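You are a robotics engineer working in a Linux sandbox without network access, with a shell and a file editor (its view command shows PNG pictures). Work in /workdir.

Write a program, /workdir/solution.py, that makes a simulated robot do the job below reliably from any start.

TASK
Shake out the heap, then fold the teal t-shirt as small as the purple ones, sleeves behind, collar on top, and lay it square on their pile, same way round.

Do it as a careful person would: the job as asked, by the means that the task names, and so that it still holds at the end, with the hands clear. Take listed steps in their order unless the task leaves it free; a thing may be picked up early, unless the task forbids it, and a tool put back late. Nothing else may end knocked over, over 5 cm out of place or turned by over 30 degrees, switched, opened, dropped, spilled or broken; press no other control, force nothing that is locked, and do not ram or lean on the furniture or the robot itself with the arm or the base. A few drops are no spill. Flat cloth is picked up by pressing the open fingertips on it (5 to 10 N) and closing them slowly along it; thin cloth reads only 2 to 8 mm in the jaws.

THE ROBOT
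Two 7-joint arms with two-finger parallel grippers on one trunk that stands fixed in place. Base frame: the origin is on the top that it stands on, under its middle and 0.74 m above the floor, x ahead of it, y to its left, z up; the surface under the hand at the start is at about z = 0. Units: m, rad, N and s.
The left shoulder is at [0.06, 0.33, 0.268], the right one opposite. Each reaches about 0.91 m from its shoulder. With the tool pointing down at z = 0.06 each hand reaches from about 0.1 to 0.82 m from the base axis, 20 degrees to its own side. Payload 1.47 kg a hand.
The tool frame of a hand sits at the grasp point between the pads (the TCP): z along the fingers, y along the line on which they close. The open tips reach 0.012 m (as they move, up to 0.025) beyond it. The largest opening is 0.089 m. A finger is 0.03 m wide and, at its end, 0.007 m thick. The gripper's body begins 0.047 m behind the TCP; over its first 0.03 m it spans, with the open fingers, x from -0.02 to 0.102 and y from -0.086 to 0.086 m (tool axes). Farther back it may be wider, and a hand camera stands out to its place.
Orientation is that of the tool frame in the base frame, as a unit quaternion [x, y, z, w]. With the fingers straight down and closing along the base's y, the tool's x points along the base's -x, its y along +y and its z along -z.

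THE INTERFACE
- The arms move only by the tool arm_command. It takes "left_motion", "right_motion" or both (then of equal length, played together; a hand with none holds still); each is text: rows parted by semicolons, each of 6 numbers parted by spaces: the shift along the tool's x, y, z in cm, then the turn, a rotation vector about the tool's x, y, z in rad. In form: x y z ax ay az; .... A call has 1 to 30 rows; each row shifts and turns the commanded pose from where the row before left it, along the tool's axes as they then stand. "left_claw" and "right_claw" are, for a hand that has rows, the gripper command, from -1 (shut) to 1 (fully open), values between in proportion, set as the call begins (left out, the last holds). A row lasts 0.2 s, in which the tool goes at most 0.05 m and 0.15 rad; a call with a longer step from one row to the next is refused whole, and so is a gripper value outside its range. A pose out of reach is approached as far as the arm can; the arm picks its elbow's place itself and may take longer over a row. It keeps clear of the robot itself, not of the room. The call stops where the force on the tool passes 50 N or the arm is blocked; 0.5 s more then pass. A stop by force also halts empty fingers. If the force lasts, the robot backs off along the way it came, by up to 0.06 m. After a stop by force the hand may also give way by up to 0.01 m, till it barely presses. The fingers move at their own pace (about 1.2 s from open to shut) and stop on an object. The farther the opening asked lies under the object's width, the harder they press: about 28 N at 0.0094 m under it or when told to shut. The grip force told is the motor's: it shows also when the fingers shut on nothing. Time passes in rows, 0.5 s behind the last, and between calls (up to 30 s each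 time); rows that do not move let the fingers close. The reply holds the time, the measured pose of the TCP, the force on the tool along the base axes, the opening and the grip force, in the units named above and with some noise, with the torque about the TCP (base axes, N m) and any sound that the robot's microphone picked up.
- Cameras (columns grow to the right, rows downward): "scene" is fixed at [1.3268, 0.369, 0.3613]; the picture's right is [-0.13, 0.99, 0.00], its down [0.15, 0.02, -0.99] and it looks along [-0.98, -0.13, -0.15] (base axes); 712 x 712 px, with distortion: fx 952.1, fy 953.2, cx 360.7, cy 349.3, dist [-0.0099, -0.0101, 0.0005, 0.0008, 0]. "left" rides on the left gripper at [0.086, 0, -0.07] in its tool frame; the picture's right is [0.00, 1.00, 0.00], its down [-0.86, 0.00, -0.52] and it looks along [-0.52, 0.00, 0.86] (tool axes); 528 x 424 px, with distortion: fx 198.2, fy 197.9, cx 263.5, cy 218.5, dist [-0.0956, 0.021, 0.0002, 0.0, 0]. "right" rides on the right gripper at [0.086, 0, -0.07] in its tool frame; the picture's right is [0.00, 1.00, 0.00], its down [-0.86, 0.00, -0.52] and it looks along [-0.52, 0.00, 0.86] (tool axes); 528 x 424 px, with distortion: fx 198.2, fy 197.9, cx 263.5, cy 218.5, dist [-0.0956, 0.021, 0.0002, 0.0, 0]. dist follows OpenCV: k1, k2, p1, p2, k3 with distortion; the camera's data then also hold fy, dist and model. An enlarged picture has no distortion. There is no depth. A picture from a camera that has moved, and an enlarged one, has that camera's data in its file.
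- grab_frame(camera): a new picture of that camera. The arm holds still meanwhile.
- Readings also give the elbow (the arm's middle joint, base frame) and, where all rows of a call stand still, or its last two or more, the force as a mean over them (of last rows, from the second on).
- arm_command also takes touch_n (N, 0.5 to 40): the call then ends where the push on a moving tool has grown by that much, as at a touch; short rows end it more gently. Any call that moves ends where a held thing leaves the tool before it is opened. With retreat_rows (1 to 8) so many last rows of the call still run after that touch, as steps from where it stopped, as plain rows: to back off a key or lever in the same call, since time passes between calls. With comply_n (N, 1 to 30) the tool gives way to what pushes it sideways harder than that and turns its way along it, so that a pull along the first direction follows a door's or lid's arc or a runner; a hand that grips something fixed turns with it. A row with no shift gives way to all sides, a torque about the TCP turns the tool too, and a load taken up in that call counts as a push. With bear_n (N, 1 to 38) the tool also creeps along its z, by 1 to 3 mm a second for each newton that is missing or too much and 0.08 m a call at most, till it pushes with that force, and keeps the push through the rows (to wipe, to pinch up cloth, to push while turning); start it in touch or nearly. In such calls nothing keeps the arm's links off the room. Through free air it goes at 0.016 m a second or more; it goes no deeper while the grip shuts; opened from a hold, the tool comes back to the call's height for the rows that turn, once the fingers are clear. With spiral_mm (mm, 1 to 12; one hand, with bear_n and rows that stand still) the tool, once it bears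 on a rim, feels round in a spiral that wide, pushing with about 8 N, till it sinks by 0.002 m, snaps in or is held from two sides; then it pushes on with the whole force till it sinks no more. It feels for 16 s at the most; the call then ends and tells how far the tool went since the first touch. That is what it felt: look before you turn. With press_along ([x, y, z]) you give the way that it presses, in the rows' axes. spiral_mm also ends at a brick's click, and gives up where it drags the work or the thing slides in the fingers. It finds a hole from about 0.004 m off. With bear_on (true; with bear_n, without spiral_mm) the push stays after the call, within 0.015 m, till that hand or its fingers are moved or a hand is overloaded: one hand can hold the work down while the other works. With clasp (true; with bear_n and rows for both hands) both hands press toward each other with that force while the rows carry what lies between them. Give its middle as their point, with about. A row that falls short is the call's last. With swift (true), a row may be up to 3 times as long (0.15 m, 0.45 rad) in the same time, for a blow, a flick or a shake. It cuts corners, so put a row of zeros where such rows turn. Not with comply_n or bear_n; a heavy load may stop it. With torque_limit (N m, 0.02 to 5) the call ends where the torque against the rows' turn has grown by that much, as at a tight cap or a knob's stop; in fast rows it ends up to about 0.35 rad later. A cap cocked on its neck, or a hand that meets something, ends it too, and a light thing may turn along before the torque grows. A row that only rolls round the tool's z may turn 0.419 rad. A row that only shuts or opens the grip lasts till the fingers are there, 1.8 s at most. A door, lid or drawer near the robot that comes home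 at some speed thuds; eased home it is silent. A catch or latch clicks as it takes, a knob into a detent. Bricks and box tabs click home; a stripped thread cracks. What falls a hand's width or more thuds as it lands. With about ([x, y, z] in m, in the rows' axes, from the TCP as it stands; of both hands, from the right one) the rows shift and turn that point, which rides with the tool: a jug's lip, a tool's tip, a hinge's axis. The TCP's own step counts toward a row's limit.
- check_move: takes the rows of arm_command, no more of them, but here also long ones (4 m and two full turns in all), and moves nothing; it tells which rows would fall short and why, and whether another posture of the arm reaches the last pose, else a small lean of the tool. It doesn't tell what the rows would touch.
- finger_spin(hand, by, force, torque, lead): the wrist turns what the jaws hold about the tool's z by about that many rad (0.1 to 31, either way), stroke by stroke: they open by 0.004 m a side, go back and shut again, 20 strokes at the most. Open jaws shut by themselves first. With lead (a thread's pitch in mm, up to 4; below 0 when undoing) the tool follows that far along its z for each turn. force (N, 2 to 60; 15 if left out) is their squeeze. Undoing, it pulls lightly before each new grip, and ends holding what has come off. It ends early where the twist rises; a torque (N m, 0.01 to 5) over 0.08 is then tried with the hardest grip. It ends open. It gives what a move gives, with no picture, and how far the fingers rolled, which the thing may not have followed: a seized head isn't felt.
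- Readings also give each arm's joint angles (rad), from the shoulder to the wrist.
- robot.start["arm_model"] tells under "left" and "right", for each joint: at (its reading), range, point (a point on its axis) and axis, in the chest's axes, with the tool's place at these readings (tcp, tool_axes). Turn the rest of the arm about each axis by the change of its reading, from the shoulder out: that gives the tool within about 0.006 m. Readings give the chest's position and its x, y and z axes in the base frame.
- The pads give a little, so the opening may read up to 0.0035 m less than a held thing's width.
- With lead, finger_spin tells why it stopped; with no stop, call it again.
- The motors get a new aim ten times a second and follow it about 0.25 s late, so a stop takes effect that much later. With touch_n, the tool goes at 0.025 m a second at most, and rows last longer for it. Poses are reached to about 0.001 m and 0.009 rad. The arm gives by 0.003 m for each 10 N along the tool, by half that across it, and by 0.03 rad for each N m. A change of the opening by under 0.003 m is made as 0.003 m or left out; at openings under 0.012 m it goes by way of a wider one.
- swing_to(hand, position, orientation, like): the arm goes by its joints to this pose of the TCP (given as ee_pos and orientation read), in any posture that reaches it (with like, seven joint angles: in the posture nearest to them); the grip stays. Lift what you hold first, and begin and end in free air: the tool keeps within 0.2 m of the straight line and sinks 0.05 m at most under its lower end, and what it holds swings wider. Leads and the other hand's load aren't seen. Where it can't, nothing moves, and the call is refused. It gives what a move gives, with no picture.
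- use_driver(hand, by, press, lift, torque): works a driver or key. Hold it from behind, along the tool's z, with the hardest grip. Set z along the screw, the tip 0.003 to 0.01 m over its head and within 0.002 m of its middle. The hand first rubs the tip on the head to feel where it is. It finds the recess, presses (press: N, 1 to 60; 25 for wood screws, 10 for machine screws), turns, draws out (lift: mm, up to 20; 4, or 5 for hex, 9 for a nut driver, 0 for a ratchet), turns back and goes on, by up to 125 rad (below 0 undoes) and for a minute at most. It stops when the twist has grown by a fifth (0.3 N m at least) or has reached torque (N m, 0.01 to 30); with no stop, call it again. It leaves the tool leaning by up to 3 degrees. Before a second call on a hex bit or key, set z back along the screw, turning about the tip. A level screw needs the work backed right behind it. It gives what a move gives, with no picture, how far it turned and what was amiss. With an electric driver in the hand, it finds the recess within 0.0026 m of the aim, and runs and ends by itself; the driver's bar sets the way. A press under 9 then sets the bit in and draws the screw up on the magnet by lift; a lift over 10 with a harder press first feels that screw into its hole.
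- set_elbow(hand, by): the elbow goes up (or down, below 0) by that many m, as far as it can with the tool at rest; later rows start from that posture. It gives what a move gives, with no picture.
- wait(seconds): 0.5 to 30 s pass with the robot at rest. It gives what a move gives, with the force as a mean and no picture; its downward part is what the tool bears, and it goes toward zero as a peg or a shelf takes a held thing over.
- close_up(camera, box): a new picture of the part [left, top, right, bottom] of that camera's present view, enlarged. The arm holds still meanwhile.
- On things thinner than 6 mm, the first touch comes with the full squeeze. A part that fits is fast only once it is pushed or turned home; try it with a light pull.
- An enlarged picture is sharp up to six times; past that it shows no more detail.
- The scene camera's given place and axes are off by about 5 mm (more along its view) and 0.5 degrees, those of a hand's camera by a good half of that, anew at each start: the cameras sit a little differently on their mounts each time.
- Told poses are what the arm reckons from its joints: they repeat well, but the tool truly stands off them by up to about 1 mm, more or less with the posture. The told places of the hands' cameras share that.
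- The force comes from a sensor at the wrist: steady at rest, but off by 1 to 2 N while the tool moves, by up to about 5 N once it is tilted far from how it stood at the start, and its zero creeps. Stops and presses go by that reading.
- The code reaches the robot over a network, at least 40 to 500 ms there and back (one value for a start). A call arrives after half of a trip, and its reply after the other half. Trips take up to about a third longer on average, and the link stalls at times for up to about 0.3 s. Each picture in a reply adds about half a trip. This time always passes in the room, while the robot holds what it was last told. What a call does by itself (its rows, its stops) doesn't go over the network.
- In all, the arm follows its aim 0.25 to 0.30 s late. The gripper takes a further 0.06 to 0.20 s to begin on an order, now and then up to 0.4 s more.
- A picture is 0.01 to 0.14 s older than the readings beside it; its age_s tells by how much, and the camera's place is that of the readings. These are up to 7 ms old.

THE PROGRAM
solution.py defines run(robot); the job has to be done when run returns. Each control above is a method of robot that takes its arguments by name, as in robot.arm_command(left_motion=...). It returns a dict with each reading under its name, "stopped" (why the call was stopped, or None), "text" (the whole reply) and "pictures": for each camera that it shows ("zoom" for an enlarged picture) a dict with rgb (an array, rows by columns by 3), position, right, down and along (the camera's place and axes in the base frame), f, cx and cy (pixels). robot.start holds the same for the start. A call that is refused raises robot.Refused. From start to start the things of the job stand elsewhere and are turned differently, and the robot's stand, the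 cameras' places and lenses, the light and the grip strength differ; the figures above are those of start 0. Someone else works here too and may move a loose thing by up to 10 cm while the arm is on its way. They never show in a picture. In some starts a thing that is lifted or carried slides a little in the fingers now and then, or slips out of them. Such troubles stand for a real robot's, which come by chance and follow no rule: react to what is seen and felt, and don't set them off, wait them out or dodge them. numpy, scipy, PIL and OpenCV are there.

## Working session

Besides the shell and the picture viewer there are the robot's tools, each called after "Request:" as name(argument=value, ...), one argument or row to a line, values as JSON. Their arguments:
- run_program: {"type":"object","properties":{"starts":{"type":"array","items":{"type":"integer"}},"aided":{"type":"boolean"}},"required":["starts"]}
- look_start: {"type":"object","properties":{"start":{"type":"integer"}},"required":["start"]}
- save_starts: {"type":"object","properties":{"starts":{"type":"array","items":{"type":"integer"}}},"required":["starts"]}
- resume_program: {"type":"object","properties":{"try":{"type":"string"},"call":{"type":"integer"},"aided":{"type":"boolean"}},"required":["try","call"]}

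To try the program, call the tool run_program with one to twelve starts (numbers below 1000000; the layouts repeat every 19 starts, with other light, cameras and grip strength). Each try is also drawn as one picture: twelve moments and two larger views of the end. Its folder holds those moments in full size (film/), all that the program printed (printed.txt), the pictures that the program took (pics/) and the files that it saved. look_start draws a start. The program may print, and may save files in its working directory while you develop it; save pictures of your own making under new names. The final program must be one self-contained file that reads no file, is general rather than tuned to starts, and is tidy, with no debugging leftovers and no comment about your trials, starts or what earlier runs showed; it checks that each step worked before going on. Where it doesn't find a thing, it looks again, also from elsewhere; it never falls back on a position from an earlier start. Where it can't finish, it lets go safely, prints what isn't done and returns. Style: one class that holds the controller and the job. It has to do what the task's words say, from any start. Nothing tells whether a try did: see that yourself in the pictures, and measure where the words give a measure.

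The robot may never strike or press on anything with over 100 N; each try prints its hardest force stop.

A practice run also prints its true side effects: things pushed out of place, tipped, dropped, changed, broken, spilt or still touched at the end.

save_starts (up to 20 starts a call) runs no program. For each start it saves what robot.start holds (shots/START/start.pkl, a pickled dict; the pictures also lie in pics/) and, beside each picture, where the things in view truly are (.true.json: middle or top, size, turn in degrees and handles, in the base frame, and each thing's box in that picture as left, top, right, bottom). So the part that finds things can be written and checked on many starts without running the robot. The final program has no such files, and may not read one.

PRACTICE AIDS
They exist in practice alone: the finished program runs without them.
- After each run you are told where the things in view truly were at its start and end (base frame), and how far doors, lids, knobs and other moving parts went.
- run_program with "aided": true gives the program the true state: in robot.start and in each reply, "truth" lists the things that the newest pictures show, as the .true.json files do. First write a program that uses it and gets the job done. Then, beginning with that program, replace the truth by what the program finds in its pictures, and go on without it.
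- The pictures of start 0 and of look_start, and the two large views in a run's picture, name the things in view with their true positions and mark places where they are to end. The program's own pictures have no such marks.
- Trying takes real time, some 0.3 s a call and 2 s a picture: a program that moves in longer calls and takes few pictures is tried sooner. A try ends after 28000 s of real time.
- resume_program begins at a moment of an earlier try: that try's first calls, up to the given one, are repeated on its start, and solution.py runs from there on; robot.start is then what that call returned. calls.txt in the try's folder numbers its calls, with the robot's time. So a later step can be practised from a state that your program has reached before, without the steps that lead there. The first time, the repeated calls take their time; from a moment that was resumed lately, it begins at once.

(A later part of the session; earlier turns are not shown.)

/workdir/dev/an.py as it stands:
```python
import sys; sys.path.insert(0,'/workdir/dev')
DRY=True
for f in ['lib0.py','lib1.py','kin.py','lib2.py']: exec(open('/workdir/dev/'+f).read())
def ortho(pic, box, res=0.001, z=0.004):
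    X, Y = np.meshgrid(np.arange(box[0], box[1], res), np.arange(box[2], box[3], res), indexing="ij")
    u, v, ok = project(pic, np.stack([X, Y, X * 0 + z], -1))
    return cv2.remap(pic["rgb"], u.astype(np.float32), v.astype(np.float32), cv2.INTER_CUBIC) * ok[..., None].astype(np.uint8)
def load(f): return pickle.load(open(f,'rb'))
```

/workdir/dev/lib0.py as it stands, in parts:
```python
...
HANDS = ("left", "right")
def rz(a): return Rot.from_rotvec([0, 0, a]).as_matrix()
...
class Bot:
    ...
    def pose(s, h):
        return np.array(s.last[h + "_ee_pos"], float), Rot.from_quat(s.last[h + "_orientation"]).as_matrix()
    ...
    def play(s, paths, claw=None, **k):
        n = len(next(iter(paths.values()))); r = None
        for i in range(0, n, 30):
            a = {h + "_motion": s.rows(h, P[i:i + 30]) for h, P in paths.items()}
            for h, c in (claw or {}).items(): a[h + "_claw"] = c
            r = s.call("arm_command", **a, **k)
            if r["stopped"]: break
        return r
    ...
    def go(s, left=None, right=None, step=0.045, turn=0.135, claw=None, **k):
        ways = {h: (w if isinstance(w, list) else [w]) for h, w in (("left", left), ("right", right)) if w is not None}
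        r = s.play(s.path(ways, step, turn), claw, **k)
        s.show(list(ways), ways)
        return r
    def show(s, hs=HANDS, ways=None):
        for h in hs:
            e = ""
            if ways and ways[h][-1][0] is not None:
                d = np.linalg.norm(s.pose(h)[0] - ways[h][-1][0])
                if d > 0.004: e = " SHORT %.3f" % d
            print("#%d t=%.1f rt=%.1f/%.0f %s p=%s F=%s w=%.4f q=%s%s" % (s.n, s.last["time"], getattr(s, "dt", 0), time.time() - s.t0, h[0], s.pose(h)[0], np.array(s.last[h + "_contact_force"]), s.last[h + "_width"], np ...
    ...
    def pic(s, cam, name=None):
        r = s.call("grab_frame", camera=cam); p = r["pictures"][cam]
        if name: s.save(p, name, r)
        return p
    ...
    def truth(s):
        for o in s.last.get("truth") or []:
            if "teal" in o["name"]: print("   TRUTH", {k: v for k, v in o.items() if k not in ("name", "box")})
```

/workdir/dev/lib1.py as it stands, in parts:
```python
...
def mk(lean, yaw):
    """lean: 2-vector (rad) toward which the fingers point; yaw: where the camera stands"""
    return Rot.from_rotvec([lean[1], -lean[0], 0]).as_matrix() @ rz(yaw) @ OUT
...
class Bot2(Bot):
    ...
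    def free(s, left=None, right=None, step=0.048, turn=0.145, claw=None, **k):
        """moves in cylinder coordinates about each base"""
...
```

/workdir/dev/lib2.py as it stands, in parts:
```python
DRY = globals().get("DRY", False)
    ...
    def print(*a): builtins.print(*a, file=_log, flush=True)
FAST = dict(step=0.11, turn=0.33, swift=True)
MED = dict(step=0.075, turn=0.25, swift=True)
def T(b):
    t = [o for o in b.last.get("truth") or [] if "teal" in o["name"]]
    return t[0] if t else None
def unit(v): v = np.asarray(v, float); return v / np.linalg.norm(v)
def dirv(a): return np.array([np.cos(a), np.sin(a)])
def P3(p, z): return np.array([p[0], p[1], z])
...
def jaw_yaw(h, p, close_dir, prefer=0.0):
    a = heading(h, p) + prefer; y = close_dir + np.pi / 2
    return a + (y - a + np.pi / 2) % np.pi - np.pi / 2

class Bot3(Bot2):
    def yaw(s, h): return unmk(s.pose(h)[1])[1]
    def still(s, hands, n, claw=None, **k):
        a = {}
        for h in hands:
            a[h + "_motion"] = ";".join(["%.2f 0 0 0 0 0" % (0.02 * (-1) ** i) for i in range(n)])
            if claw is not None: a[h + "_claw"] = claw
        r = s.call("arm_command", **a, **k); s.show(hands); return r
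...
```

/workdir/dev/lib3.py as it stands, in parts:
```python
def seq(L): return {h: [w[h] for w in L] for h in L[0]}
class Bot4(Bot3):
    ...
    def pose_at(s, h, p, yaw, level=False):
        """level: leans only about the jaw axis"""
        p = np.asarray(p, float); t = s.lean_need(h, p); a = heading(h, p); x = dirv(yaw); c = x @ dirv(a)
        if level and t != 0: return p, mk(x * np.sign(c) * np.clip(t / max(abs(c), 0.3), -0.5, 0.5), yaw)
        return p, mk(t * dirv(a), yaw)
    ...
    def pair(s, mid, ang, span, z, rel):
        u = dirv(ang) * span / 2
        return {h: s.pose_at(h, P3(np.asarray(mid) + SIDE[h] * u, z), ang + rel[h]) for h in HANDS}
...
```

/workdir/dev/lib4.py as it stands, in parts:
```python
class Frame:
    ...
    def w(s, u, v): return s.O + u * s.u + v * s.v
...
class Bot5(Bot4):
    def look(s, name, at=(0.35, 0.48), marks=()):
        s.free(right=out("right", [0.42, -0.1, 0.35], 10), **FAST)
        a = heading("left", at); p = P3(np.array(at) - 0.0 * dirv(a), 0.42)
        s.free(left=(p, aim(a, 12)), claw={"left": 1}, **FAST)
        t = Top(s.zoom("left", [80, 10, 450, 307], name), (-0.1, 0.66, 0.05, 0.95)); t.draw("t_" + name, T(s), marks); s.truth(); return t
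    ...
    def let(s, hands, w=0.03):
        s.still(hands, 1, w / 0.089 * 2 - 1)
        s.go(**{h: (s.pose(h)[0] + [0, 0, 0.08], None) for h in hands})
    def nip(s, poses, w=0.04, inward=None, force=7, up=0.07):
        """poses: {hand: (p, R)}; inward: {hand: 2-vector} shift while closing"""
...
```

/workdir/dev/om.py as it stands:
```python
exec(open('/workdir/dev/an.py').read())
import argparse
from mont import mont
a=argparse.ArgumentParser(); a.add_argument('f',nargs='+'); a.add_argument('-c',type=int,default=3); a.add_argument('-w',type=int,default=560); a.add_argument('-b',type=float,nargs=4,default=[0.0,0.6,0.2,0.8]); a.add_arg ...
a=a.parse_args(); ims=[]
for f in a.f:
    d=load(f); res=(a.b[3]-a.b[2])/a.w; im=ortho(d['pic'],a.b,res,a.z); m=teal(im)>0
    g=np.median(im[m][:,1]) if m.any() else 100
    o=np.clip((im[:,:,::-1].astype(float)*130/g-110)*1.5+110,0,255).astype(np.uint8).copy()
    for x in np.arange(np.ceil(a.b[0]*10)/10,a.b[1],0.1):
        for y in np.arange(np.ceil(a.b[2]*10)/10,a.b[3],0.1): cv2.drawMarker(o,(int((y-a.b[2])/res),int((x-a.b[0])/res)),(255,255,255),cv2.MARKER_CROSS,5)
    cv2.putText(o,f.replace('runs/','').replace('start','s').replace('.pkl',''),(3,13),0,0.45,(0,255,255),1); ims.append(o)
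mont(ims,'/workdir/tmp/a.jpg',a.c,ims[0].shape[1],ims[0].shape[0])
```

View /workdir/tmp/a.jpg

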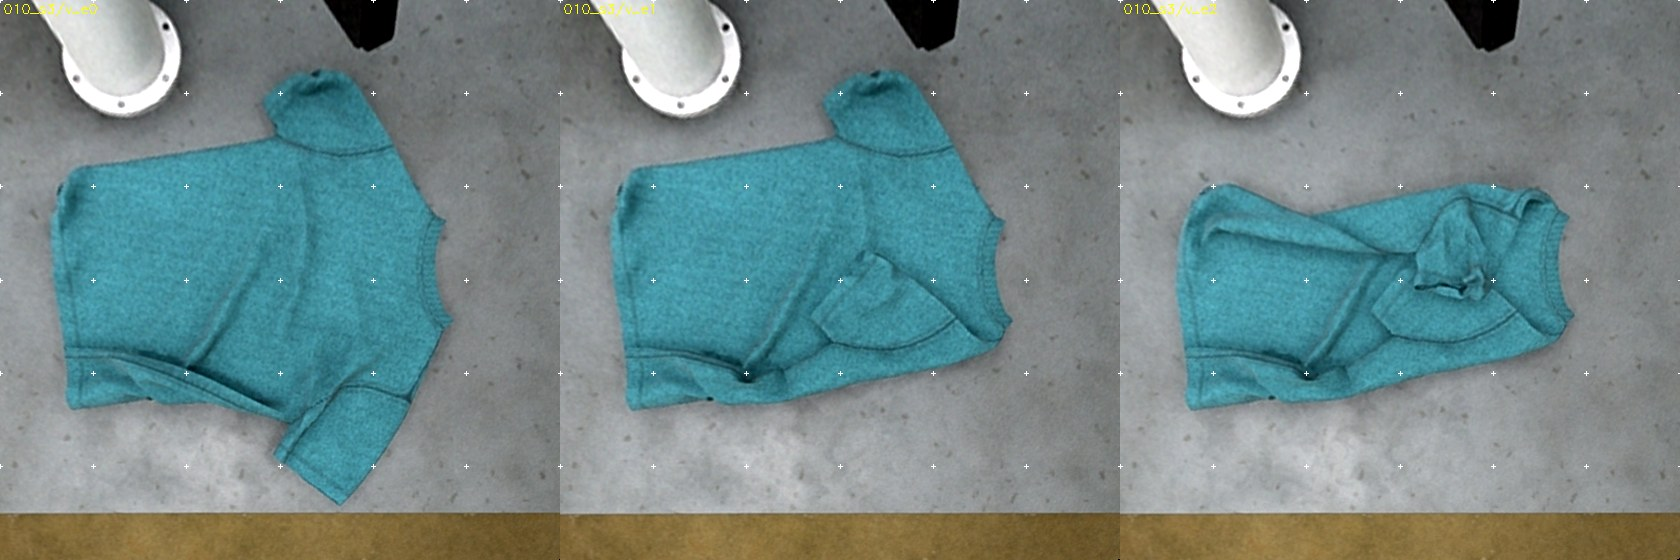

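```bash
cd /workdir/dev; cat >> lib4.py <<'EOF'
    def slide(s, h, p, yaw, C0, C1, turn, force=8, step=0.025, dturn=0.1):
        """press at p, carry the point C0 to C1 while turning"""
        R = mk(np.zeros(2), yaw)
        s.free(**{h: (P3(p, 0.1), R)}, claw={h: 1}, **FAST)
        s.go(**{h: (P3(p, 0.026), R)})
        s.still([h], 2, bear_n=force)
        p0, R0 = s.pose(h); n = int(max(abs(turn) / dturn, np.linalg.norm(np.subtract(C1, C0)) / step)) + 1; P = []
        for i in range(1, n + 1):
            k = i / n; M = rz(turn * k)
            P.append((P3(np.add(C0, np.subtract(C1, C0) * k) + M[:2, :2] @ (p0[:2] - C0), p0[2]), M @ R0))
        for i in range(0, n, 30):
            z = s.pose(h)[0][2]
            s.play({h: [(P3(p, z), R) for p, R in P[i:i + 30]]}, bear_n=force); s.show([h])
        s.go(**{h: (s.pose(h)[0] + [0, 0, 0.07], None)})
EOF
cat > e9.py <<'EOF'
@guard
def run(robot):
    b = Bot5(robot)
    F = Frame([0.358, 0.267], np.radians(97.5))
    C = F.w(0, 0.21)
    b.slide("left", F.w(0, 0.175), F.th - np.pi / 2, C, np.array([0.335, 0.48]), np.radians(-137))
    b.look("f0")
EOF
./mk.sh lib1.py kin.py lib2.py lib3.py lib4.py e9.py; python3 fake.py 3 runs/007_start3/v_c-1.pkl | grep -v TRUTH | cut -c1-150
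```

```text
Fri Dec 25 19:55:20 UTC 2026
      [left rows 3 minelbowx -0.14 err 0.000 dq 0.33 elbow [-0.02  0.38  0.55] wrist [0.26 0.43 0.35]] !!!!
#1 t=157.3 rt=0.0/0 l p=[0.336 0.44  0.1  ] F=[-0.3  0.1  0. ] w=0.0888 q=[ 0.22 -0.46 -0.65  2.81 -0.4   0.75  0.05]
      [left rows 2 minelbowx -0.03 err 0.000 dq 0.19 elbow [0.07 0.37 0.56] wrist [0.26 0.42 0.27]] 
#2 t=158.4 rt=0.0/0 l p=[0.335 0.44  0.026] F=[-0.3  0.1  0. ] w=0.0888 q=[ 0.36 -0.13 -0.81  2.86 -0.25  0.38 -0.08]
      [left rows 2 minelbowx 0.03 err 0.000 dq 0.00 elbow [0.07 0.37 0.56] wrist [0.26 0.42 0.27]] 
#3 t=159.5 rt=0.0/0 l p=[0.335 0.44  0.026] F=[-0.3  0.1  0. ] w=0.0888 q=[ 0.36 -0.13 -0.81  2.86 -0.25  0.38 -0.08]
      [left rows 24 minelbowx -0.01 err 0.000 dq 0.10 elbow [0.02 0.43 0.55] wrist [0.23 0.5  0.27]] 
#4 t=164.9 rt=0.0/0 l p=[0.308 0.502 0.026] F=[-0.3  0.1  0. ] w=0.0888 q=[ 0.69 -0.33 -1.45  2.8  -0.74  0.49 -2.34]
      [left rows 2 minelbowx -0.10 err 0.000 dq 0.27 elbow [-0.06  0.43  0.52] wrist [0.23 0.5  0.34]] 
#5 t=166.0 rt=0.0/0 l p=[0.308 0.502 0.096] F=[-0.3  0.1  0. ] w=0.0888 q=[ 0.37 -0.61 -1.05  2.76 -0.72  0.86 -2.33]
      [right rows 1 minelbowx -0.00 err 0.000 dq 0.01 elbow [ 0.04 -0.37  0.56] wrist [ 0.32 -0.17  0.58]] 
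#6 t=166.8 rt=0.0/0 r p=[ 0.42 -0.1   0.35] F=[-0.2  0.1  0.1] w=0.0300 q=[ 0.87 -0.33 -0.25  2.06 -0.09  1.23  0.08]
      [left rows 9 minelbowx -0.14 err 0.000 dq 0.28 elbow [-0.07  0.3   0.53] wrist [0.24 0.43 0.65]] !!!!
#7 t=169.2 rt=0.0/0 l p=[0.35 0.48 0.42] F=[-0.3  0.1  0. ] w=0.0888 q=[-0.28 -0.65 -0.12  2.11 -0.09  1.47  0.09]
#8 pic f0 rt=0.0 (424, 528, 3)
```

Request:
resume_program(
  try="007_start3",
  call=69,
  aided=true,
)

```text
start 3: the program ran to its end; ended at 173 s after 8 calls; force stops 0; side effects: none; picture: runs/011_start3/film.png
truly, at the start (base frame, m): teal painting t-shirt middle [0.324, 0.404, 0.032], its own corners (two of the hem, then the upper outer ends) [[0.391, 0.403, 0.002], [0.337, 0.4, 0.001], [0.281, 0.498, 0.001], [0.382, 0.323, 0.001]], the middle of its top edge [0.229, 0.426, 0.002], 20% lying open; folded purple t-shirt middle [0.305, 0.047, 0.04], turned 87.0 degrees; folded purple t-shirt middle [0.295, 0.046, 0.019], turned 85.0 degrees; t-shirt board middle [0.299, 0.042, 0.005], turned 86.0 degrees
truly, at the end (base frame, m): teal painting t-shirt middle [0.323, 0.522, 0.013], its own corners (two of the hem, then the upper outer ends) [[0.183, 0.436, 0.021], [0.161, 0.542, 0.019], [0.362, 0.56, 0.028], [0.384, 0.531, 0.02]], the middle of its top edge [0.436, 0.628, 0.002], 41% lying open; folded purple t-shirt middle [0.305, 0.047, 0.04], turned 87.0 degrees; folded purple t-shirt middle [0.295, 0.046, 0.019], turned 85.0 degrees; t-shirt board middle [0.299, 0.042, 0.005], turned 86.0 degrees
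```

```bash
cd /workdir && cat runs/011_start3/log.txt | cut -c1-140 | grep -v TRUTH; python3 dev/om.py runs/007_start3/v_c-1.pkl runs/011_start3/v_f?.pkl -c 2 -w 700
```

```text
#1 t=158.2 rt=1.2/1 l p=[0.334 0.44  0.1  ] F=[ 0.  -0.1 -0.2] w=0.0888 q=[ 0.23 -0.45 -0.66  2.8  -0.4   0.76  0.05]
#2 t=159.5 rt=1.9/3 l p=[0.336 0.44  0.026] F=[0.  0.2 0.2] w=0.0888 q=[ 0.35 -0.13 -0.79  2.86 -0.25  0.37 -0.07]
#3 t=160.8 rt=4.7/8 l p=[0.336 0.44  0.02 ] F=[ 0.1  0.  -0.1] w=0.0888 q=[ 0.37 -0.09 -0.8   2.87 -0.2   0.34 -0.11]
#4 t=166.5 rt=24.3/32 l p=[0.308 0.504 0.009] F=[-1.  -1.   7.4] w=0.0912 q=[ 0.98 -0.07 -1.65  2.84 -0.2   0.3  -2.74]
#5 t=168.2 rt=7.5/40 l p=[0.307 0.504 0.079] F=[0.1 0.  0.2] w=0.0888 q=[ 0.24 -0.44 -0.95  2.79 -0.56  0.69 -2.47]
#6 t=169.3 rt=1.9/42 r p=[ 0.42  -0.1    0.349] F=[-0.4  0.2  0. ] w=0.0300 q=[ 0.87 -0.33 -0.25  2.07 -0.1   1.22  0.08]
#7 t=172.1 rt=1.3/43 l p=[0.351 0.478 0.42 ] F=[-0.6 -0.2  0.2] w=0.0888 q=[-0.4  -0.64 -0.04  2.11 -0.04  1.46  0.05]
#8 pic f0 rt=1.1 (425, 528, 3)
```

View /workdir/tmp/a.jpg

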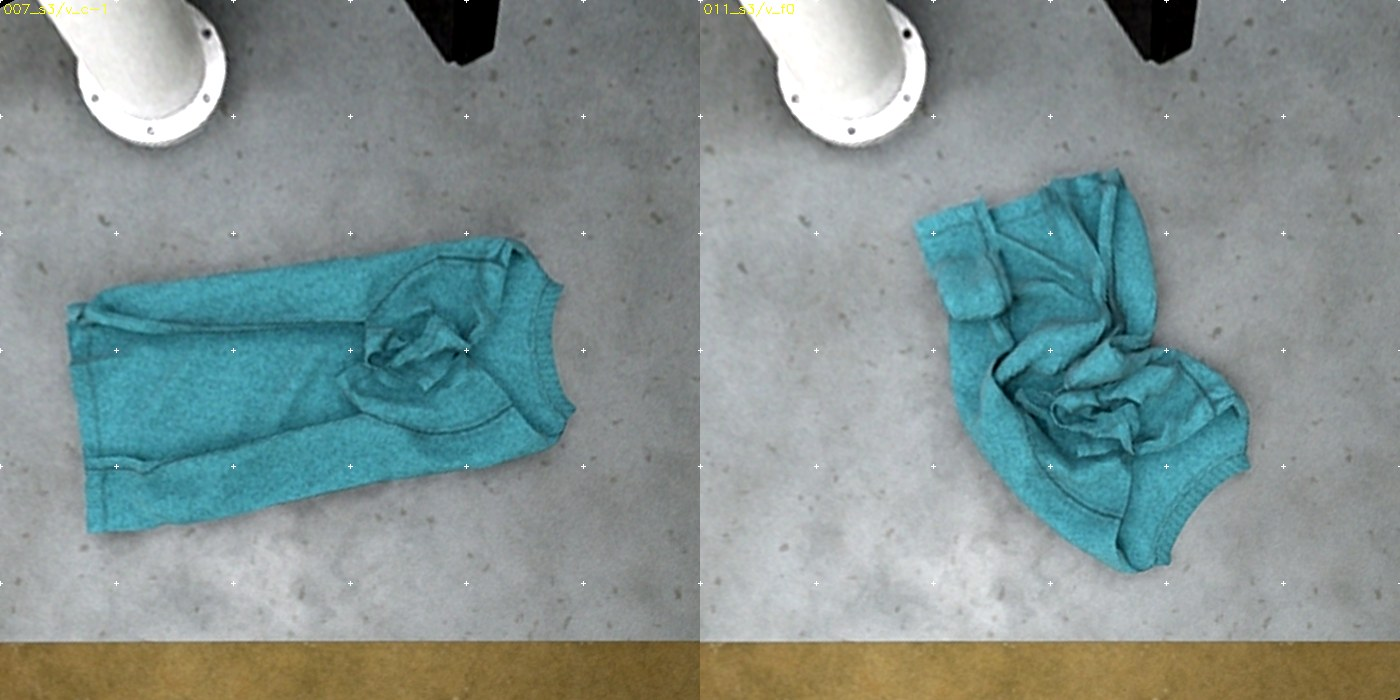

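```bash
cd /workdir && tail -1 runs/005_start0/log.txt; python3 dev/om.py runs/005_start0/v_a2.pkl -c 1 -w 700 -b 0.1 0.6 0.15 0.75; cd dev; cat > e10.py <<'EOF'
@guard
def run(robot):
    b = Bot5(robot)
    t = T(b); oc = np.array(t["own_corners"])[:, :2] if not DRY else np.array([[0.55, 0.33], [0.5, 0.6], [0.2, 0.68], [0.245, 0.225]])
    hem = min(oc[:2], key=lambda p: p[1]); tip = min(oc[2:], key=lambda p: p[1]); print(hem, tip)
    w = 0.04
    dl = unit([-1, 0.9]); dr = unit([0.3, 1.0])
    pl = hem + dl * 0.012; pr = tip + [0.015, 0.012]
    b.nip({"left": b.pose_at("left", P3(pl, 0.031), jaw_yaw("left", pl, np.arctan2(dl[1], dl[0]), -0.7), True),
           "right": b.pose_at("right", P3(pr, 0.031), jaw_yaw("right", pr, np.arctan2(dr[1], dr[0]), -1.0), True)}, w, {"left": dl * w / 2, "right": dr * w / 2})
    b.truth()
    pl, pr = b.pose("left")[0][:2], b.pose("right")[0][:2]; d = pl - pr; a0 = np.arctan2(d[1], d[0]); sp0 = np.linalg.norm(d)
    rel = {h: b.yaw(h) - a0 for h in HANDS}; m0 = (pl + pr) / 2; mc = np.array([0.48, 0.3]); am = np.pi / 2; span = 0.28
    b.free(**seq([b.pair(m0 + [0.04, 0], a0 + 0.1, sp0, 0.12, rel), b.pair((m0 + mc) / 2 + [0.04, 0], (a0 + am) / 2, span, 0.3, rel), b.pair(mc, am, span, 0.5, rel)]), **MED)
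    for i in range(6):
        b.still(HANDS, 2)
        f = (b.last["right_contact_force"][1] - b.last["left_contact_force"][1]) / 2; print("span", span, "tension", f)
        if f > 1.0: break
        span += 0.01
        b.go(**b.pair(mc, am, span, 0.5, rel))
    b.pic("scene", "hang")
    a1 = np.radians(114)
    def at(x, y, z, a): return b.pair(np.array([x, y]) + dirv(a) * span / 2, a, span, z, rel)
    b.free(**seq([at(0.64, 0.24, 0.38, am), at(0.645, 0.27, 0.11, am)]), **MED)
    b.go(**seq([at(0.56, 0.33, 0.06, am + 0.15), at(0.42, 0.36, 0.05, a1 - 0.1), at(0.32, 0.34, 0.04, a1), at(0.205, 0.285, 0.036, a1)]))
    b.let(HANDS)
    b.look("g0", at=(0.33, 0.5))
EOF
./mk.sh lib1.py kin.py lib2.py lib3.py lib4.py e10.py; python3 fake.py 0 runs/005_start0/v_a2.pkl | grep -v TRUTH | cut -c1-150 | grep -v "^#"
```

```text
   TRUTH {'centre': [0.341, 0.465, 0.008], 'corners': [[0.557, 0.332, 0.014], [0.524, 0.638, 0.01], [0.198, 0.685, 0.008], [0.243, 0.217, 0.009]], 'top_z': 0.051, 'own_corners': [[0.557, 0.332, 0.014], [0.524, 0.638, 0.01], [0.205, 0.68, 0.014], [0.244, 0.227, 0.003]], 'lies_open': 0.74, 'neck': [0.284, 0.446, 0.002]}
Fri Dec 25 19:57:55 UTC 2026
[0.55 0.33] [0.245 0.225]
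      [left rows 5 minelbowx -0.06 err 0.000 dq 0.25 elbow [0.17 0.35 0.54] wrist [0.46 0.34 0.35]] 
      [right rows 5 minelbowx 0.02 err 0.000 dq 0.34 elbow [ 0.15 -0.15  0.48] wrist [0.24 0.16 0.35]] 
      [left rows 2 minelbowx 0.14 err 0.000 dq 0.09 elbow [0.21 0.36 0.52] wrist [0.47 0.35 0.28]] 
      [right rows 2 minelbowx 0.14 err 0.000 dq 0.07 elbow [ 0.16 -0.13  0.46] wrist [0.24 0.16 0.28]] 
      [left rows 2 minelbowx 0.16 err 0.000 dq 0.00 elbow [0.21 0.36 0.52] wrist [0.47 0.35 0.28]] 
      [right rows 2 minelbowx 0.15 err 0.000 dq 0.00 elbow [ 0.16 -0.13  0.46] wrist [0.24 0.16 0.28]] 
      [left rows 5 minelbowx 0.15 err 0.000 dq 0.02 elbow [0.2  0.36 0.53] wrist [0.45 0.36 0.28]] 
      [right rows 5 minelbowx 0.15 err 0.000 dq 0.04 elbow [ 0.16 -0.11  0.45] wrist [0.25 0.18 0.28]] 
      [left rows 9 minelbowx 0.06 err 0.000 dq 0.20 elbow [0.12 0.35 0.56] wrist [0.41 0.42 0.75]] 
      [right rows 9 minelbowx 0.09 err 0.000 dq 0.23 elbow [ 0.12 -0.27  0.55] wrist [ 0.34 -0.01  0.64]] 
      [left rows 2 minelbowx 0.07 err 0.000 dq 0.00 elbow [0.12 0.35 0.56] wrist [0.41 0.42 0.75]] 
      [right rows 2 minelbowx 0.09 err 0.000 dq 0.00 elbow [ 0.12 -0.27  0.55] wrist [ 0.34 -0.01  0.64]] 
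span 0.28 tension 0.15000000000000002
      [left rows 1 minelbowx 0.07 err 0.000 dq 0.01 elbow [0.12 0.35 0.56] wrist [0.41 0.43 0.75]] 
      [right rows 1 minelbowx 0.10 err 0.000 dq 0.06 elbow [ 0.13 -0.27  0.55] wrist [ 0.34 -0.01  0.65]] 
      [left rows 2 minelbowx 0.07 err 0.000 dq 0.00 elbow [0.12 0.35 0.56] wrist [0.41 0.43 0.75]] 
      [right rows 2 minelbowx 0.10 err 0.000 dq 0.00 elbow [ 0.13 -0.27  0.55] wrist [ 0.34 -0.01  0.65]] 
span 0.29000000000000004 tension 0.15000000000000002
      [left rows 1 minelbowx 0.07 err 0.000 dq 0.01 elbow [0.12 0.35 0.56] wrist [0.41 0.43 0.75]] 
      [right rows 1 minelbowx 0.09 err 0.000 dq 0.02 elbow [ 0.12 -0.27  0.55] wrist [ 0.34 -0.01  0.65]] 
      [left rows 2 minelbowx 0.07 err 0.000 dq 0.00 elbow [0.12 0.35 0.56] wrist [0.41 0.43 0.75]] 
      [right rows 2 minelbowx 0.09 err 0.000 dq 0.00 elbow [ 0.12 -0.27  0.55] wrist [ 0.34 -0.01  0.65]] 
span 0.30000000000000004 tension 0.15000000000000002
      [left rows 1 minelbowx 0.06 err 0.000 dq 0.05 elbow [0.11 0.35 0.56] wrist [0.4  0.43 0.74]] 
      [right rows 1 minelbowx 0.09 err 0.000 dq 0.02 elbow [ 0.12 -0.27  0.55] wrist [ 0.34 -0.02  0.65]] 
      [left rows 2 minelbowx 0.06 err 0.000 dq 0.00 elbow [0.11 0.35 0.56] wrist [0.4  0.43 0.74]] 
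      [right rows 2 minelbowx 0.09 err 0.000 dq 0.00 elbow [ 0.12 -0.27  0.55] wrist [ 0.34 -0.02  0.65]] 
span 0.31000000000000005 tension 0.15000000000000002
      [left rows 1 minelbowx 0.06 err 0.000 dq 0.01 elbow [0.11 0.35 0.56] wrist [0.4  0.43 0.74]] 
      [right rows 1 minelbowx 0.09 err 0.000 dq 0.06 elbow [ 0.12 -0.27  0.55] wrist [ 0.34 -0.02  0.65]] 
      [left rows 2 minelbowx 0.06 err 0.000 dq 0.00 elbow [0.11 0.35 0.56] wrist [0.4  0.43 0.74]] 
      [right rows 2 minelbowx 0.09 err 0.000 dq 0.00 elbow [ 0.12 -0.27  0.55] wrist [ 0.34 -0.02  0.65]] 
span 0.32000000000000006 tension 0.15000000000000002
      [left rows 1 minelbowx 0.06 err 0.000 dq 0.01 elbow [0.11 0.35 0.56] wrist [0.4  0.44 0.74]] 
      [right rows 1 minelbowx 0.09 err 0.000 dq 0.02 elbow [ 0.12 -0.27  0.55] wrist [ 0.34 -0.02  0.66]] 
      [left rows 2 minelbowx 0.06 err 0.000 dq 0.00 elbow [0.11 0.35 0.56] wrist [0.4  0.44 0.74]] 
      [right rows 2 minelbowx 0.09 err 0.000 dq 0.00 elbow [ 0.12 -0.27  0.55] wrist [ 0.34 -0.02  0.66]] 
span 0.33000000000000007 tension 0.15000000000000002
      [left rows 1 minelbowx 0.07 err 0.000 dq 0.01 elbow [0.12 0.35 0.56] wrist [0.4  0.44 0.74]] 
      [right rows 1 minelbowx 0.08 err 0.000 dq 0.02 elbow [ 0.12 -0.28  0.55] wrist [ 0.34 -0.02  0.66]] 
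      [left rows 8 minelbowx 0.07 err 0.000 dq 0.19 elbow [0.27 0.44 0.45] wrist [0.58 0.58 0.36]] 
      [right rows 8 minelbowx 0.11 err 0.000 dq 0.22 elbow [ 0.27 -0.14  0.36] wrist [0.49 0.09 0.22]] 
      [left rows 16 minelbowx 0.03 err 0.000 dq 0.16 elbow [0.03 0.32 0.56] wrist [0.05 0.53 0.29]] 
      [right rows 16 minelbowx 0.15 err 0.000 dq 0.09 elbow [ 0.15 -0.1   0.44] wrist [0.2  0.21 0.28]] 
      [left rows 1 minelbowx 0.03 err 0.000 dq 0.00 elbow [0.03 0.32 0.56] wrist [0.05 0.53 0.29]] 
      [right rows 1 minelbowx 0.15 err 0.000 dq 0.00 elbow [ 0.15 -0.1   0.44] wrist [0.2  0.21 0.28]] 
      [left rows 2 minelbowx 0.00 err 0.000 dq 0.20 elbow [0.   0.24 0.55] wrist [0.05 0.54 0.37]] 
      [right rows 2 minelbowx 0.14 err 0.000 dq 0.08 elbow [ 0.15 -0.12  0.46] wrist [0.2  0.21 0.36]] 
      [right rows 6 minelbowx -0.02 err 0.000 dq 0.19 elbow [ 0.02 -0.35  0.56] wrist [ 0.32 -0.16  0.58]] 
      [left rows 6 minelbowx -0.11 err 0.000 dq 0.18 elbow [-0.07  0.28  0.53] wrist [0.22 0.44 0.65]] !!!!
```

View /workdir/tmp/a.jpg

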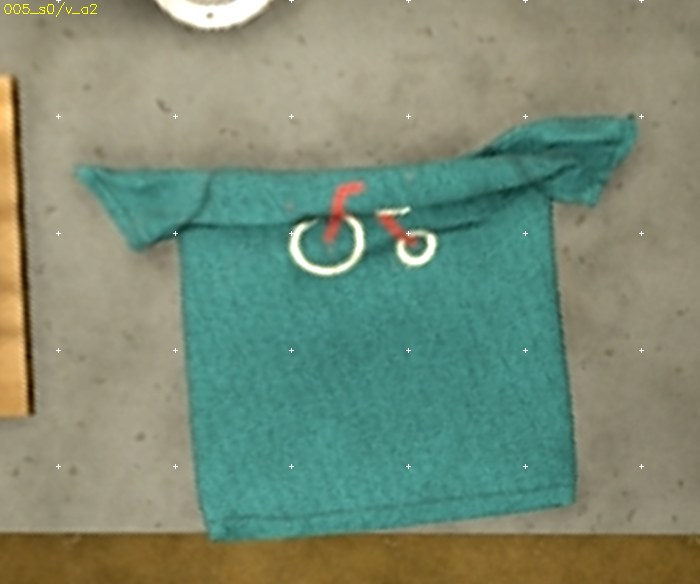

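```bash
cd /workdir/dev; python3 - <<'EOF'
s=open('e10.py').read()
s=s.replace("dl = unit([-1, 0.9]); dr = unit([0.3, 1.0])","dl = unit([-0.05, 1]); dr = unit([-0.55, 0.83])").replace("pl = hem + dl * 0.012; pr = tip + [0.015, 0.012]","pl = np.array([0.532, 0.329]); pr = np.array([0.267, 0.238])").replace("np.arctan2(dr[1], dr[0]), -1.0)","np.arctan2(dr[1], dr[0]), -0.5)")
open('e10.py','w').write(s)
EOF
./mk.sh lib1.py kin.py lib2.py lib3.py lib4.py e10.py; python3 fake.py 0 runs/005_start0/v_a2.pkl | grep '!!!!'
```

```text
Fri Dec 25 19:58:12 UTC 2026
```

Request:
resume_program(
  try="005_start0",
  call=35,
  aided=true,
)

```text
start 0: the program ran to its end; ended at 100 s after 24 calls; force stops 0; side effects: none; picture: runs/012_start0/film.png
truly, at the start (base frame, m): teal painting t-shirt middle [0.326, 0.416, 0.032], its own corners (two of the hem, then the upper outer ends) [[0.259, 0.417, 0.002], [0.313, 0.42, 0.001], [0.369, 0.322, 0.001], [0.268, 0.497, 0.001]], the middle of its top edge [0.421, 0.394, 0.002], 21% lying open; folded purple t-shirt middle [0.32, 0.047, 0.04], turned 95.0 degrees; folded purple t-shirt middle [0.308, 0.04, 0.019], turned 92.0 degrees; t-shirt board middle [0.315, 0.042, 0.005], turned 93.0 degrees
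truly, at the end (base frame, m): teal painting t-shirt middle [0.295, 0.478, 0.004], its own corners (two of the hem, then the upper outer ends) [[0.058, 0.592, 0.006], [0.314, 0.729, 0.004], [0.551, 0.522, 0.007], [0.21, 0.262, 0.002]], the middle of its top edge [0.387, 0.355, 0.021], 88% lying open; folded purple t-shirt middle [0.32, 0.047, 0.04], turned 95.0 degrees; folded purple t-shirt middle [0.308, 0.04, 0.019], turned 92.0 degrees; t-shirt board middle [0.315, 0.042, 0.005], turned 93.0 degrees
```

```bash
cd /workdir && cat runs/012_start0/log.txt | cut -c1-140 | grep -v TRUTH; tail -1 runs/012_start0/calls.txt; python3 dev/om.py runs/012_start0/v_g0.pkl -c 1 -w 800 -b 0.0 0.65 0.15 0.85
```

```text
[0.557 0.332] [0.244 0.227]
#1 t=67.4 rt=1.4/1 l p=[0.532 0.328 0.101] F=[ 0.   0.  -0.1] w=0.0396 q=[-0.14  0.19  0.15  2.21 -0.04  0.75  0.09]
#1 t=67.4 rt=1.4/1 r p=[0.268 0.239 0.102] F=[ 0.   0.1 -0.2] w=0.0399 q=[ 1.08  0.59  0.18  1.61 -0.12  0.96  0.71]
#2 t=69.2 rt=5.1/6 l p=[0.532 0.329 0.031] F=[ 0.1  0.  -0.1] w=0.0396 q=[-0.13  0.34  0.13  2.24 -0.08  0.56  0.11]
#2 t=69.2 rt=5.1/6 r p=[0.266 0.238 0.03 ] F=[ 0.2 -0.2  0.2] w=0.0399 q=[ 1.09  0.7   0.17  1.64 -0.14  0.82  0.72]
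#3 t=70.2 rt=4.2/11 l p=[0.532 0.329 0.027] F=[-0.5 -0.4  2.2] w=0.0396 q=[-0.13  0.36  0.13  2.24 -0.09  0.55  0.11]
#3 t=70.2 rt=4.2/11 r p=[0.266 0.239 0.028] F=[ 0.2 -0.2  4.9] w=0.0399 q=[ 1.08  0.71  0.17  1.64 -0.14  0.8   0.72]
#4 t=71.8 rt=9.7/20 l p=[0.532 0.349 0.027] F=[-0.2 -1.4  6.2] w=0.0024 q=[-0.16  0.35  0.12  2.24 -0.08  0.55  0.07]
#4 t=71.8 rt=9.7/20 r p=[0.256 0.255 0.029] F=[ 0.8 -1.7  7.1] w=0.0033 q=[ 1.11  0.74  0.17  1.58 -0.15  0.82  0.75]
#5 t=75.1 rt=13.5/34 l p=[0.48  0.441 0.497] F=[ 0.2 -0.3 -0.2] w=0.0024 q=[-0.22  0.03 -0.03  1.22 -0.    1.9   1.03]
#5 t=75.1 rt=13.5/34 r p=[0.48  0.163 0.494] F=[-0.1  0.1 -0.3] w=0.0033 q=[ 0.58  0.14  0.32  1.42 -0.08  0.91 -0.92] SHORT 0.007
#6 t=76.8 rt=5.4/39 l p=[0.48  0.441 0.497] F=[ 0.2 -0.3 -0.2] w=0.0024 q=[-0.22  0.03 -0.03  1.22 -0.    1.9   1.03]
#6 t=76.8 rt=5.4/39 r p=[0.48  0.163 0.494] F=[-0.2  0.2 -0.4] w=0.0033 q=[ 0.58  0.14  0.32  1.41 -0.08  0.91 -0.92]
span 0.28 tension 0.25
#7 t=77.7 rt=4.0/43 l p=[0.48  0.445 0.5  ] F=[ 0.5 -0.1  0. ] w=0.0024 q=[-0.23  0.04 -0.04  1.19 -0.    1.91  1.02]
#7 t=77.7 rt=4.0/43 r p=[0.48  0.155 0.5  ] F=[-0.3  0.4 -0.5] w=0.0033 q=[ 0.57  0.14  0.32  1.39 -0.06  0.96 -0.94]
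#8 t=78.7 rt=3.1/46 l p=[0.48  0.445 0.5  ] F=[ 0.3 -0.2 -0.3] w=0.0024 q=[-0.23  0.04 -0.04  1.19 -0.    1.92  1.02]
#8 t=78.7 rt=3.1/46 r p=[0.479 0.155 0.501] F=[-0.3  0.3 -0.5] w=0.0033 q=[ 0.57  0.14  0.32  1.39 -0.06  0.96 -0.94]
span 0.29000000000000004 tension 0.25
#9 t=79.7 rt=3.5/50 l p=[0.481 0.45  0.499] F=[ 0.1 -0.3 -0.5] w=0.0024 q=[-0.24  0.04 -0.05  1.18  0.01  1.92  1.02]
#9 t=79.7 rt=3.5/50 r p=[0.48 0.15 0.5 ] F=[-0.6  0.5 -0.7] w=0.0033 q=[ 0.57  0.13  0.32  1.39 -0.06  0.97 -0.94]
#10 t=80.7 rt=2.8/53 l p=[0.481 0.45  0.499] F=[ 0.1 -0.5 -0.3] w=0.0024 q=[-0.24  0.04 -0.05  1.18  0.01  1.92  1.02]
#10 t=80.7 rt=2.8/53 r p=[0.48 0.15 0.5 ] F=[-0.6  0.5 -0.3] w=0.0033 q=[ 0.57  0.13  0.32  1.39 -0.06  0.97 -0.94]
span 0.30000000000000004 tension 0.5
#11 t=81.5 rt=2.8/55 l p=[0.48  0.455 0.5  ] F=[ 0.1 -0.7 -0.3] w=0.0024 q=[-0.24  0.01 -0.05  1.23 -0.    1.87  1.  ]
#11 t=81.5 rt=2.8/55 r p=[0.48  0.145 0.5  ] F=[-0.7  0.8 -0.8] w=0.0033 q=[ 0.56  0.12  0.31  1.4  -0.05  0.96 -0.96]
#12 t=82.5 rt=2.8/58 l p=[0.48  0.455 0.5  ] F=[ 0.2 -0.2 -0.2] w=0.0024 q=[-0.24  0.01 -0.05  1.23 -0.    1.87  1.01]
#12 t=82.5 rt=2.8/58 r p=[0.48  0.145 0.5  ] F=[-0.5  0.8 -0.9] w=0.0033 q=[ 0.56  0.12  0.31  1.4  -0.05  0.96 -0.96]
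span 0.31000000000000005 tension 0.5
#13 t=83.4 rt=3.9/62 l p=[0.48 0.46 0.5 ] F=[ 0.1 -0.8  0. ] w=0.0024 q=[-0.25  0.02 -0.05  1.23  0.    1.87  1.  ]
#13 t=83.4 rt=3.9/62 r p=[0.479 0.14  0.5  ] F=[-0.2  0.5 -0.2] w=0.0033 q=[ 0.56  0.12  0.31  1.38 -0.06  1.01 -0.96]
#14 t=84.4 rt=2.9/65 l p=[0.48 0.46 0.5 ] F=[ 0.3 -0.7 -0.2] w=0.0024 q=[-0.24  0.02 -0.05  1.23  0.    1.87  1.  ]
#14 t=84.4 rt=2.9/65 r p=[0.479 0.14  0.5  ] F=[-0.2  0.8 -0.5] w=0.0033 q=[ 0.56  0.12  0.31  1.38 -0.06  1.01 -0.96]
span 0.32000000000000006 tension 0.75
#15 t=85.2 rt=2.5/68 l p=[0.48  0.465 0.5  ] F=[ 0.3 -1.7 -0.6] w=0.0024 q=[-0.25  0.01 -0.06  1.23  0.    1.86  0.97]
#15 t=85.2 rt=2.5/68 r p=[0.481 0.135 0.5  ] F=[-0.2  1.9 -0.4] w=0.0033 q=[ 0.55  0.11  0.31  1.39 -0.05  1.01 -0.97]
#16 t=86.2 rt=2.8/70 l p=[0.48  0.465 0.5  ] F=[ 0.2 -1.6 -0.4] w=0.0024 q=[-0.25  0.01 -0.06  1.23  0.    1.86  0.97]
#16 t=86.2 rt=2.8/70 r p=[0.481 0.135 0.5  ] F=[-0.4  1.6 -0.5] w=0.0033 q=[ 0.56  0.11  0.31  1.39 -0.05  1.01 -0.97]
span 0.33000000000000007 tension 1.6
#17 pic hang rt=1.7 (712, 712, 3)
#18 t=89.5 rt=13.5/85 l p=[0.644 0.602 0.11 ] F=[ 0.  -1.3 -0.3] w=0.0024 q=[-0.39  0.72 -0.07  1.36  0.05  1.07  0.83]
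#18 t=89.5 rt=13.5/85 r p=[0.646 0.27  0.112] F=[-0.3  1.4 -0.5] w=0.0027 q=[ 0.72  1.08  0.1   1.12 -0.33  0.1  -0.8 ]
#19 t=93.9 rt=20.3/106 l p=[0.07  0.584 0.036] F=[ 0.6 -1.3  0. ] w=0.0027 q=[-1.9  -0.24  0.43  2.92  0.21  0.55  0.03]
#19 t=93.9 rt=20.3/106 r p=[0.206 0.284 0.039] F=[-0.1  1.7 -0.1] w=0.0027 q=[ 1.12  0.79  0.28  1.48 -0.26  0.91 -0.77]
#20 t=96.1 rt=9.2/115 l p=[0.071 0.585 0.036] F=[ 0.4 -0.2 -0.3] w=0.0297 q=[-1.91 -0.24  0.43  2.92  0.21  0.55  0.04]
#20 t=96.1 rt=9.2/115 r p=[0.205 0.285 0.035] F=[-0.1  0.4  0. ] w=0.0300 q=[ 1.13  0.8   0.28  1.48 -0.26  0.91 -0.77]
  STOP arm_command stopped in row 1 (left hand): the arm was blocked (arm near the other arm); the commanded pose is now the measured one
#21 t=96.8 rt=2.8/118 l p=[0.071 0.585 0.036] F=[ 0.3  0.2 -0.1] w=0.0297 q=[-1.9  -0.24  0.43  2.92  0.2   0.55  0.04] SHORT 0.080
#21 t=96.8 rt=2.8/118 r p=[0.205 0.285 0.036] F=[-0.3  0.2  0.3] w=0.0300 q=[ 1.12  0.8   0.28  1.48 -0.26  0.91 -0.77] SHORT 0.080
#22 t=98.6 rt=6.3/124 r p=[ 0.419 -0.101  0.349] F=[-0.2  0.2 -0.1] w=0.0300 q=[ 0.58 -0.33 -0.01  2.08  0.    1.21 -0.  ]
#23 t=100.2 rt=3.3/127 l p=[0.331 0.498 0.42 ] F=[ 0.3 -0.4 -0.2] w=0.0888 q=[-1.28 -0.76  0.41  2.11  0.35  1.55 -0.37]
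#24 pic g0 rt=1.4 (425, 528, 3)
59 100.3 s close_up
```

View /workdir/tmp/a.jpg

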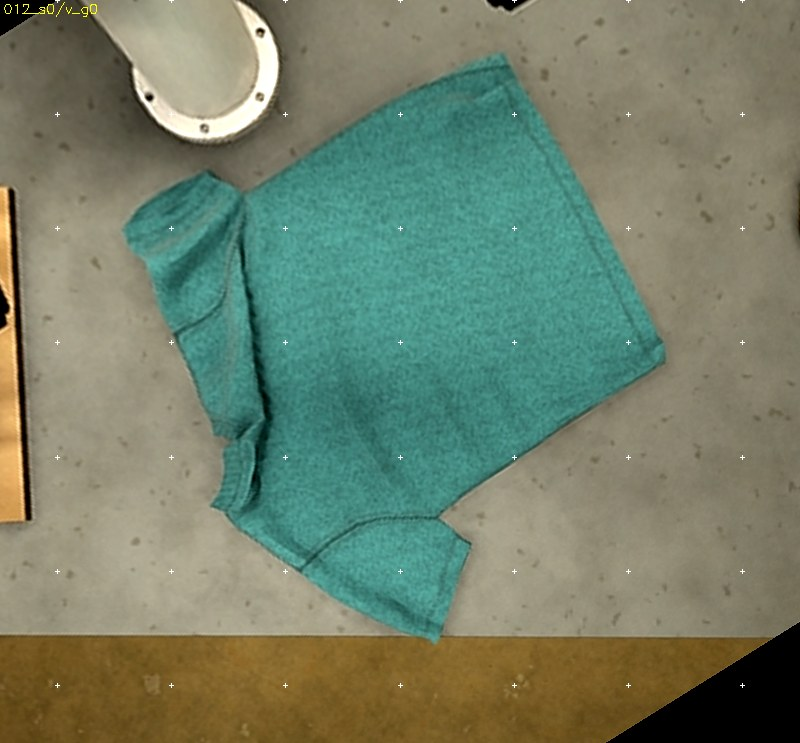

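```bash
cd /workdir && ls runs/012_start0/film; python3 dev/mont.py runs/012_start0/v_hang.pkl runs/012_start0/film/0[6-9]*.png runs/012_start0/film/10*.png -c 3 -w 520 -H 520 -g 1.3
```

```text
00_0s.png
01_13s.png
02_19s.png
03_32s.png
04_39s.png
05_53s.png
06_59s.png
07_70s.png
08_77s.png
09_86s.png
10_94s.png
11_100s.png
```

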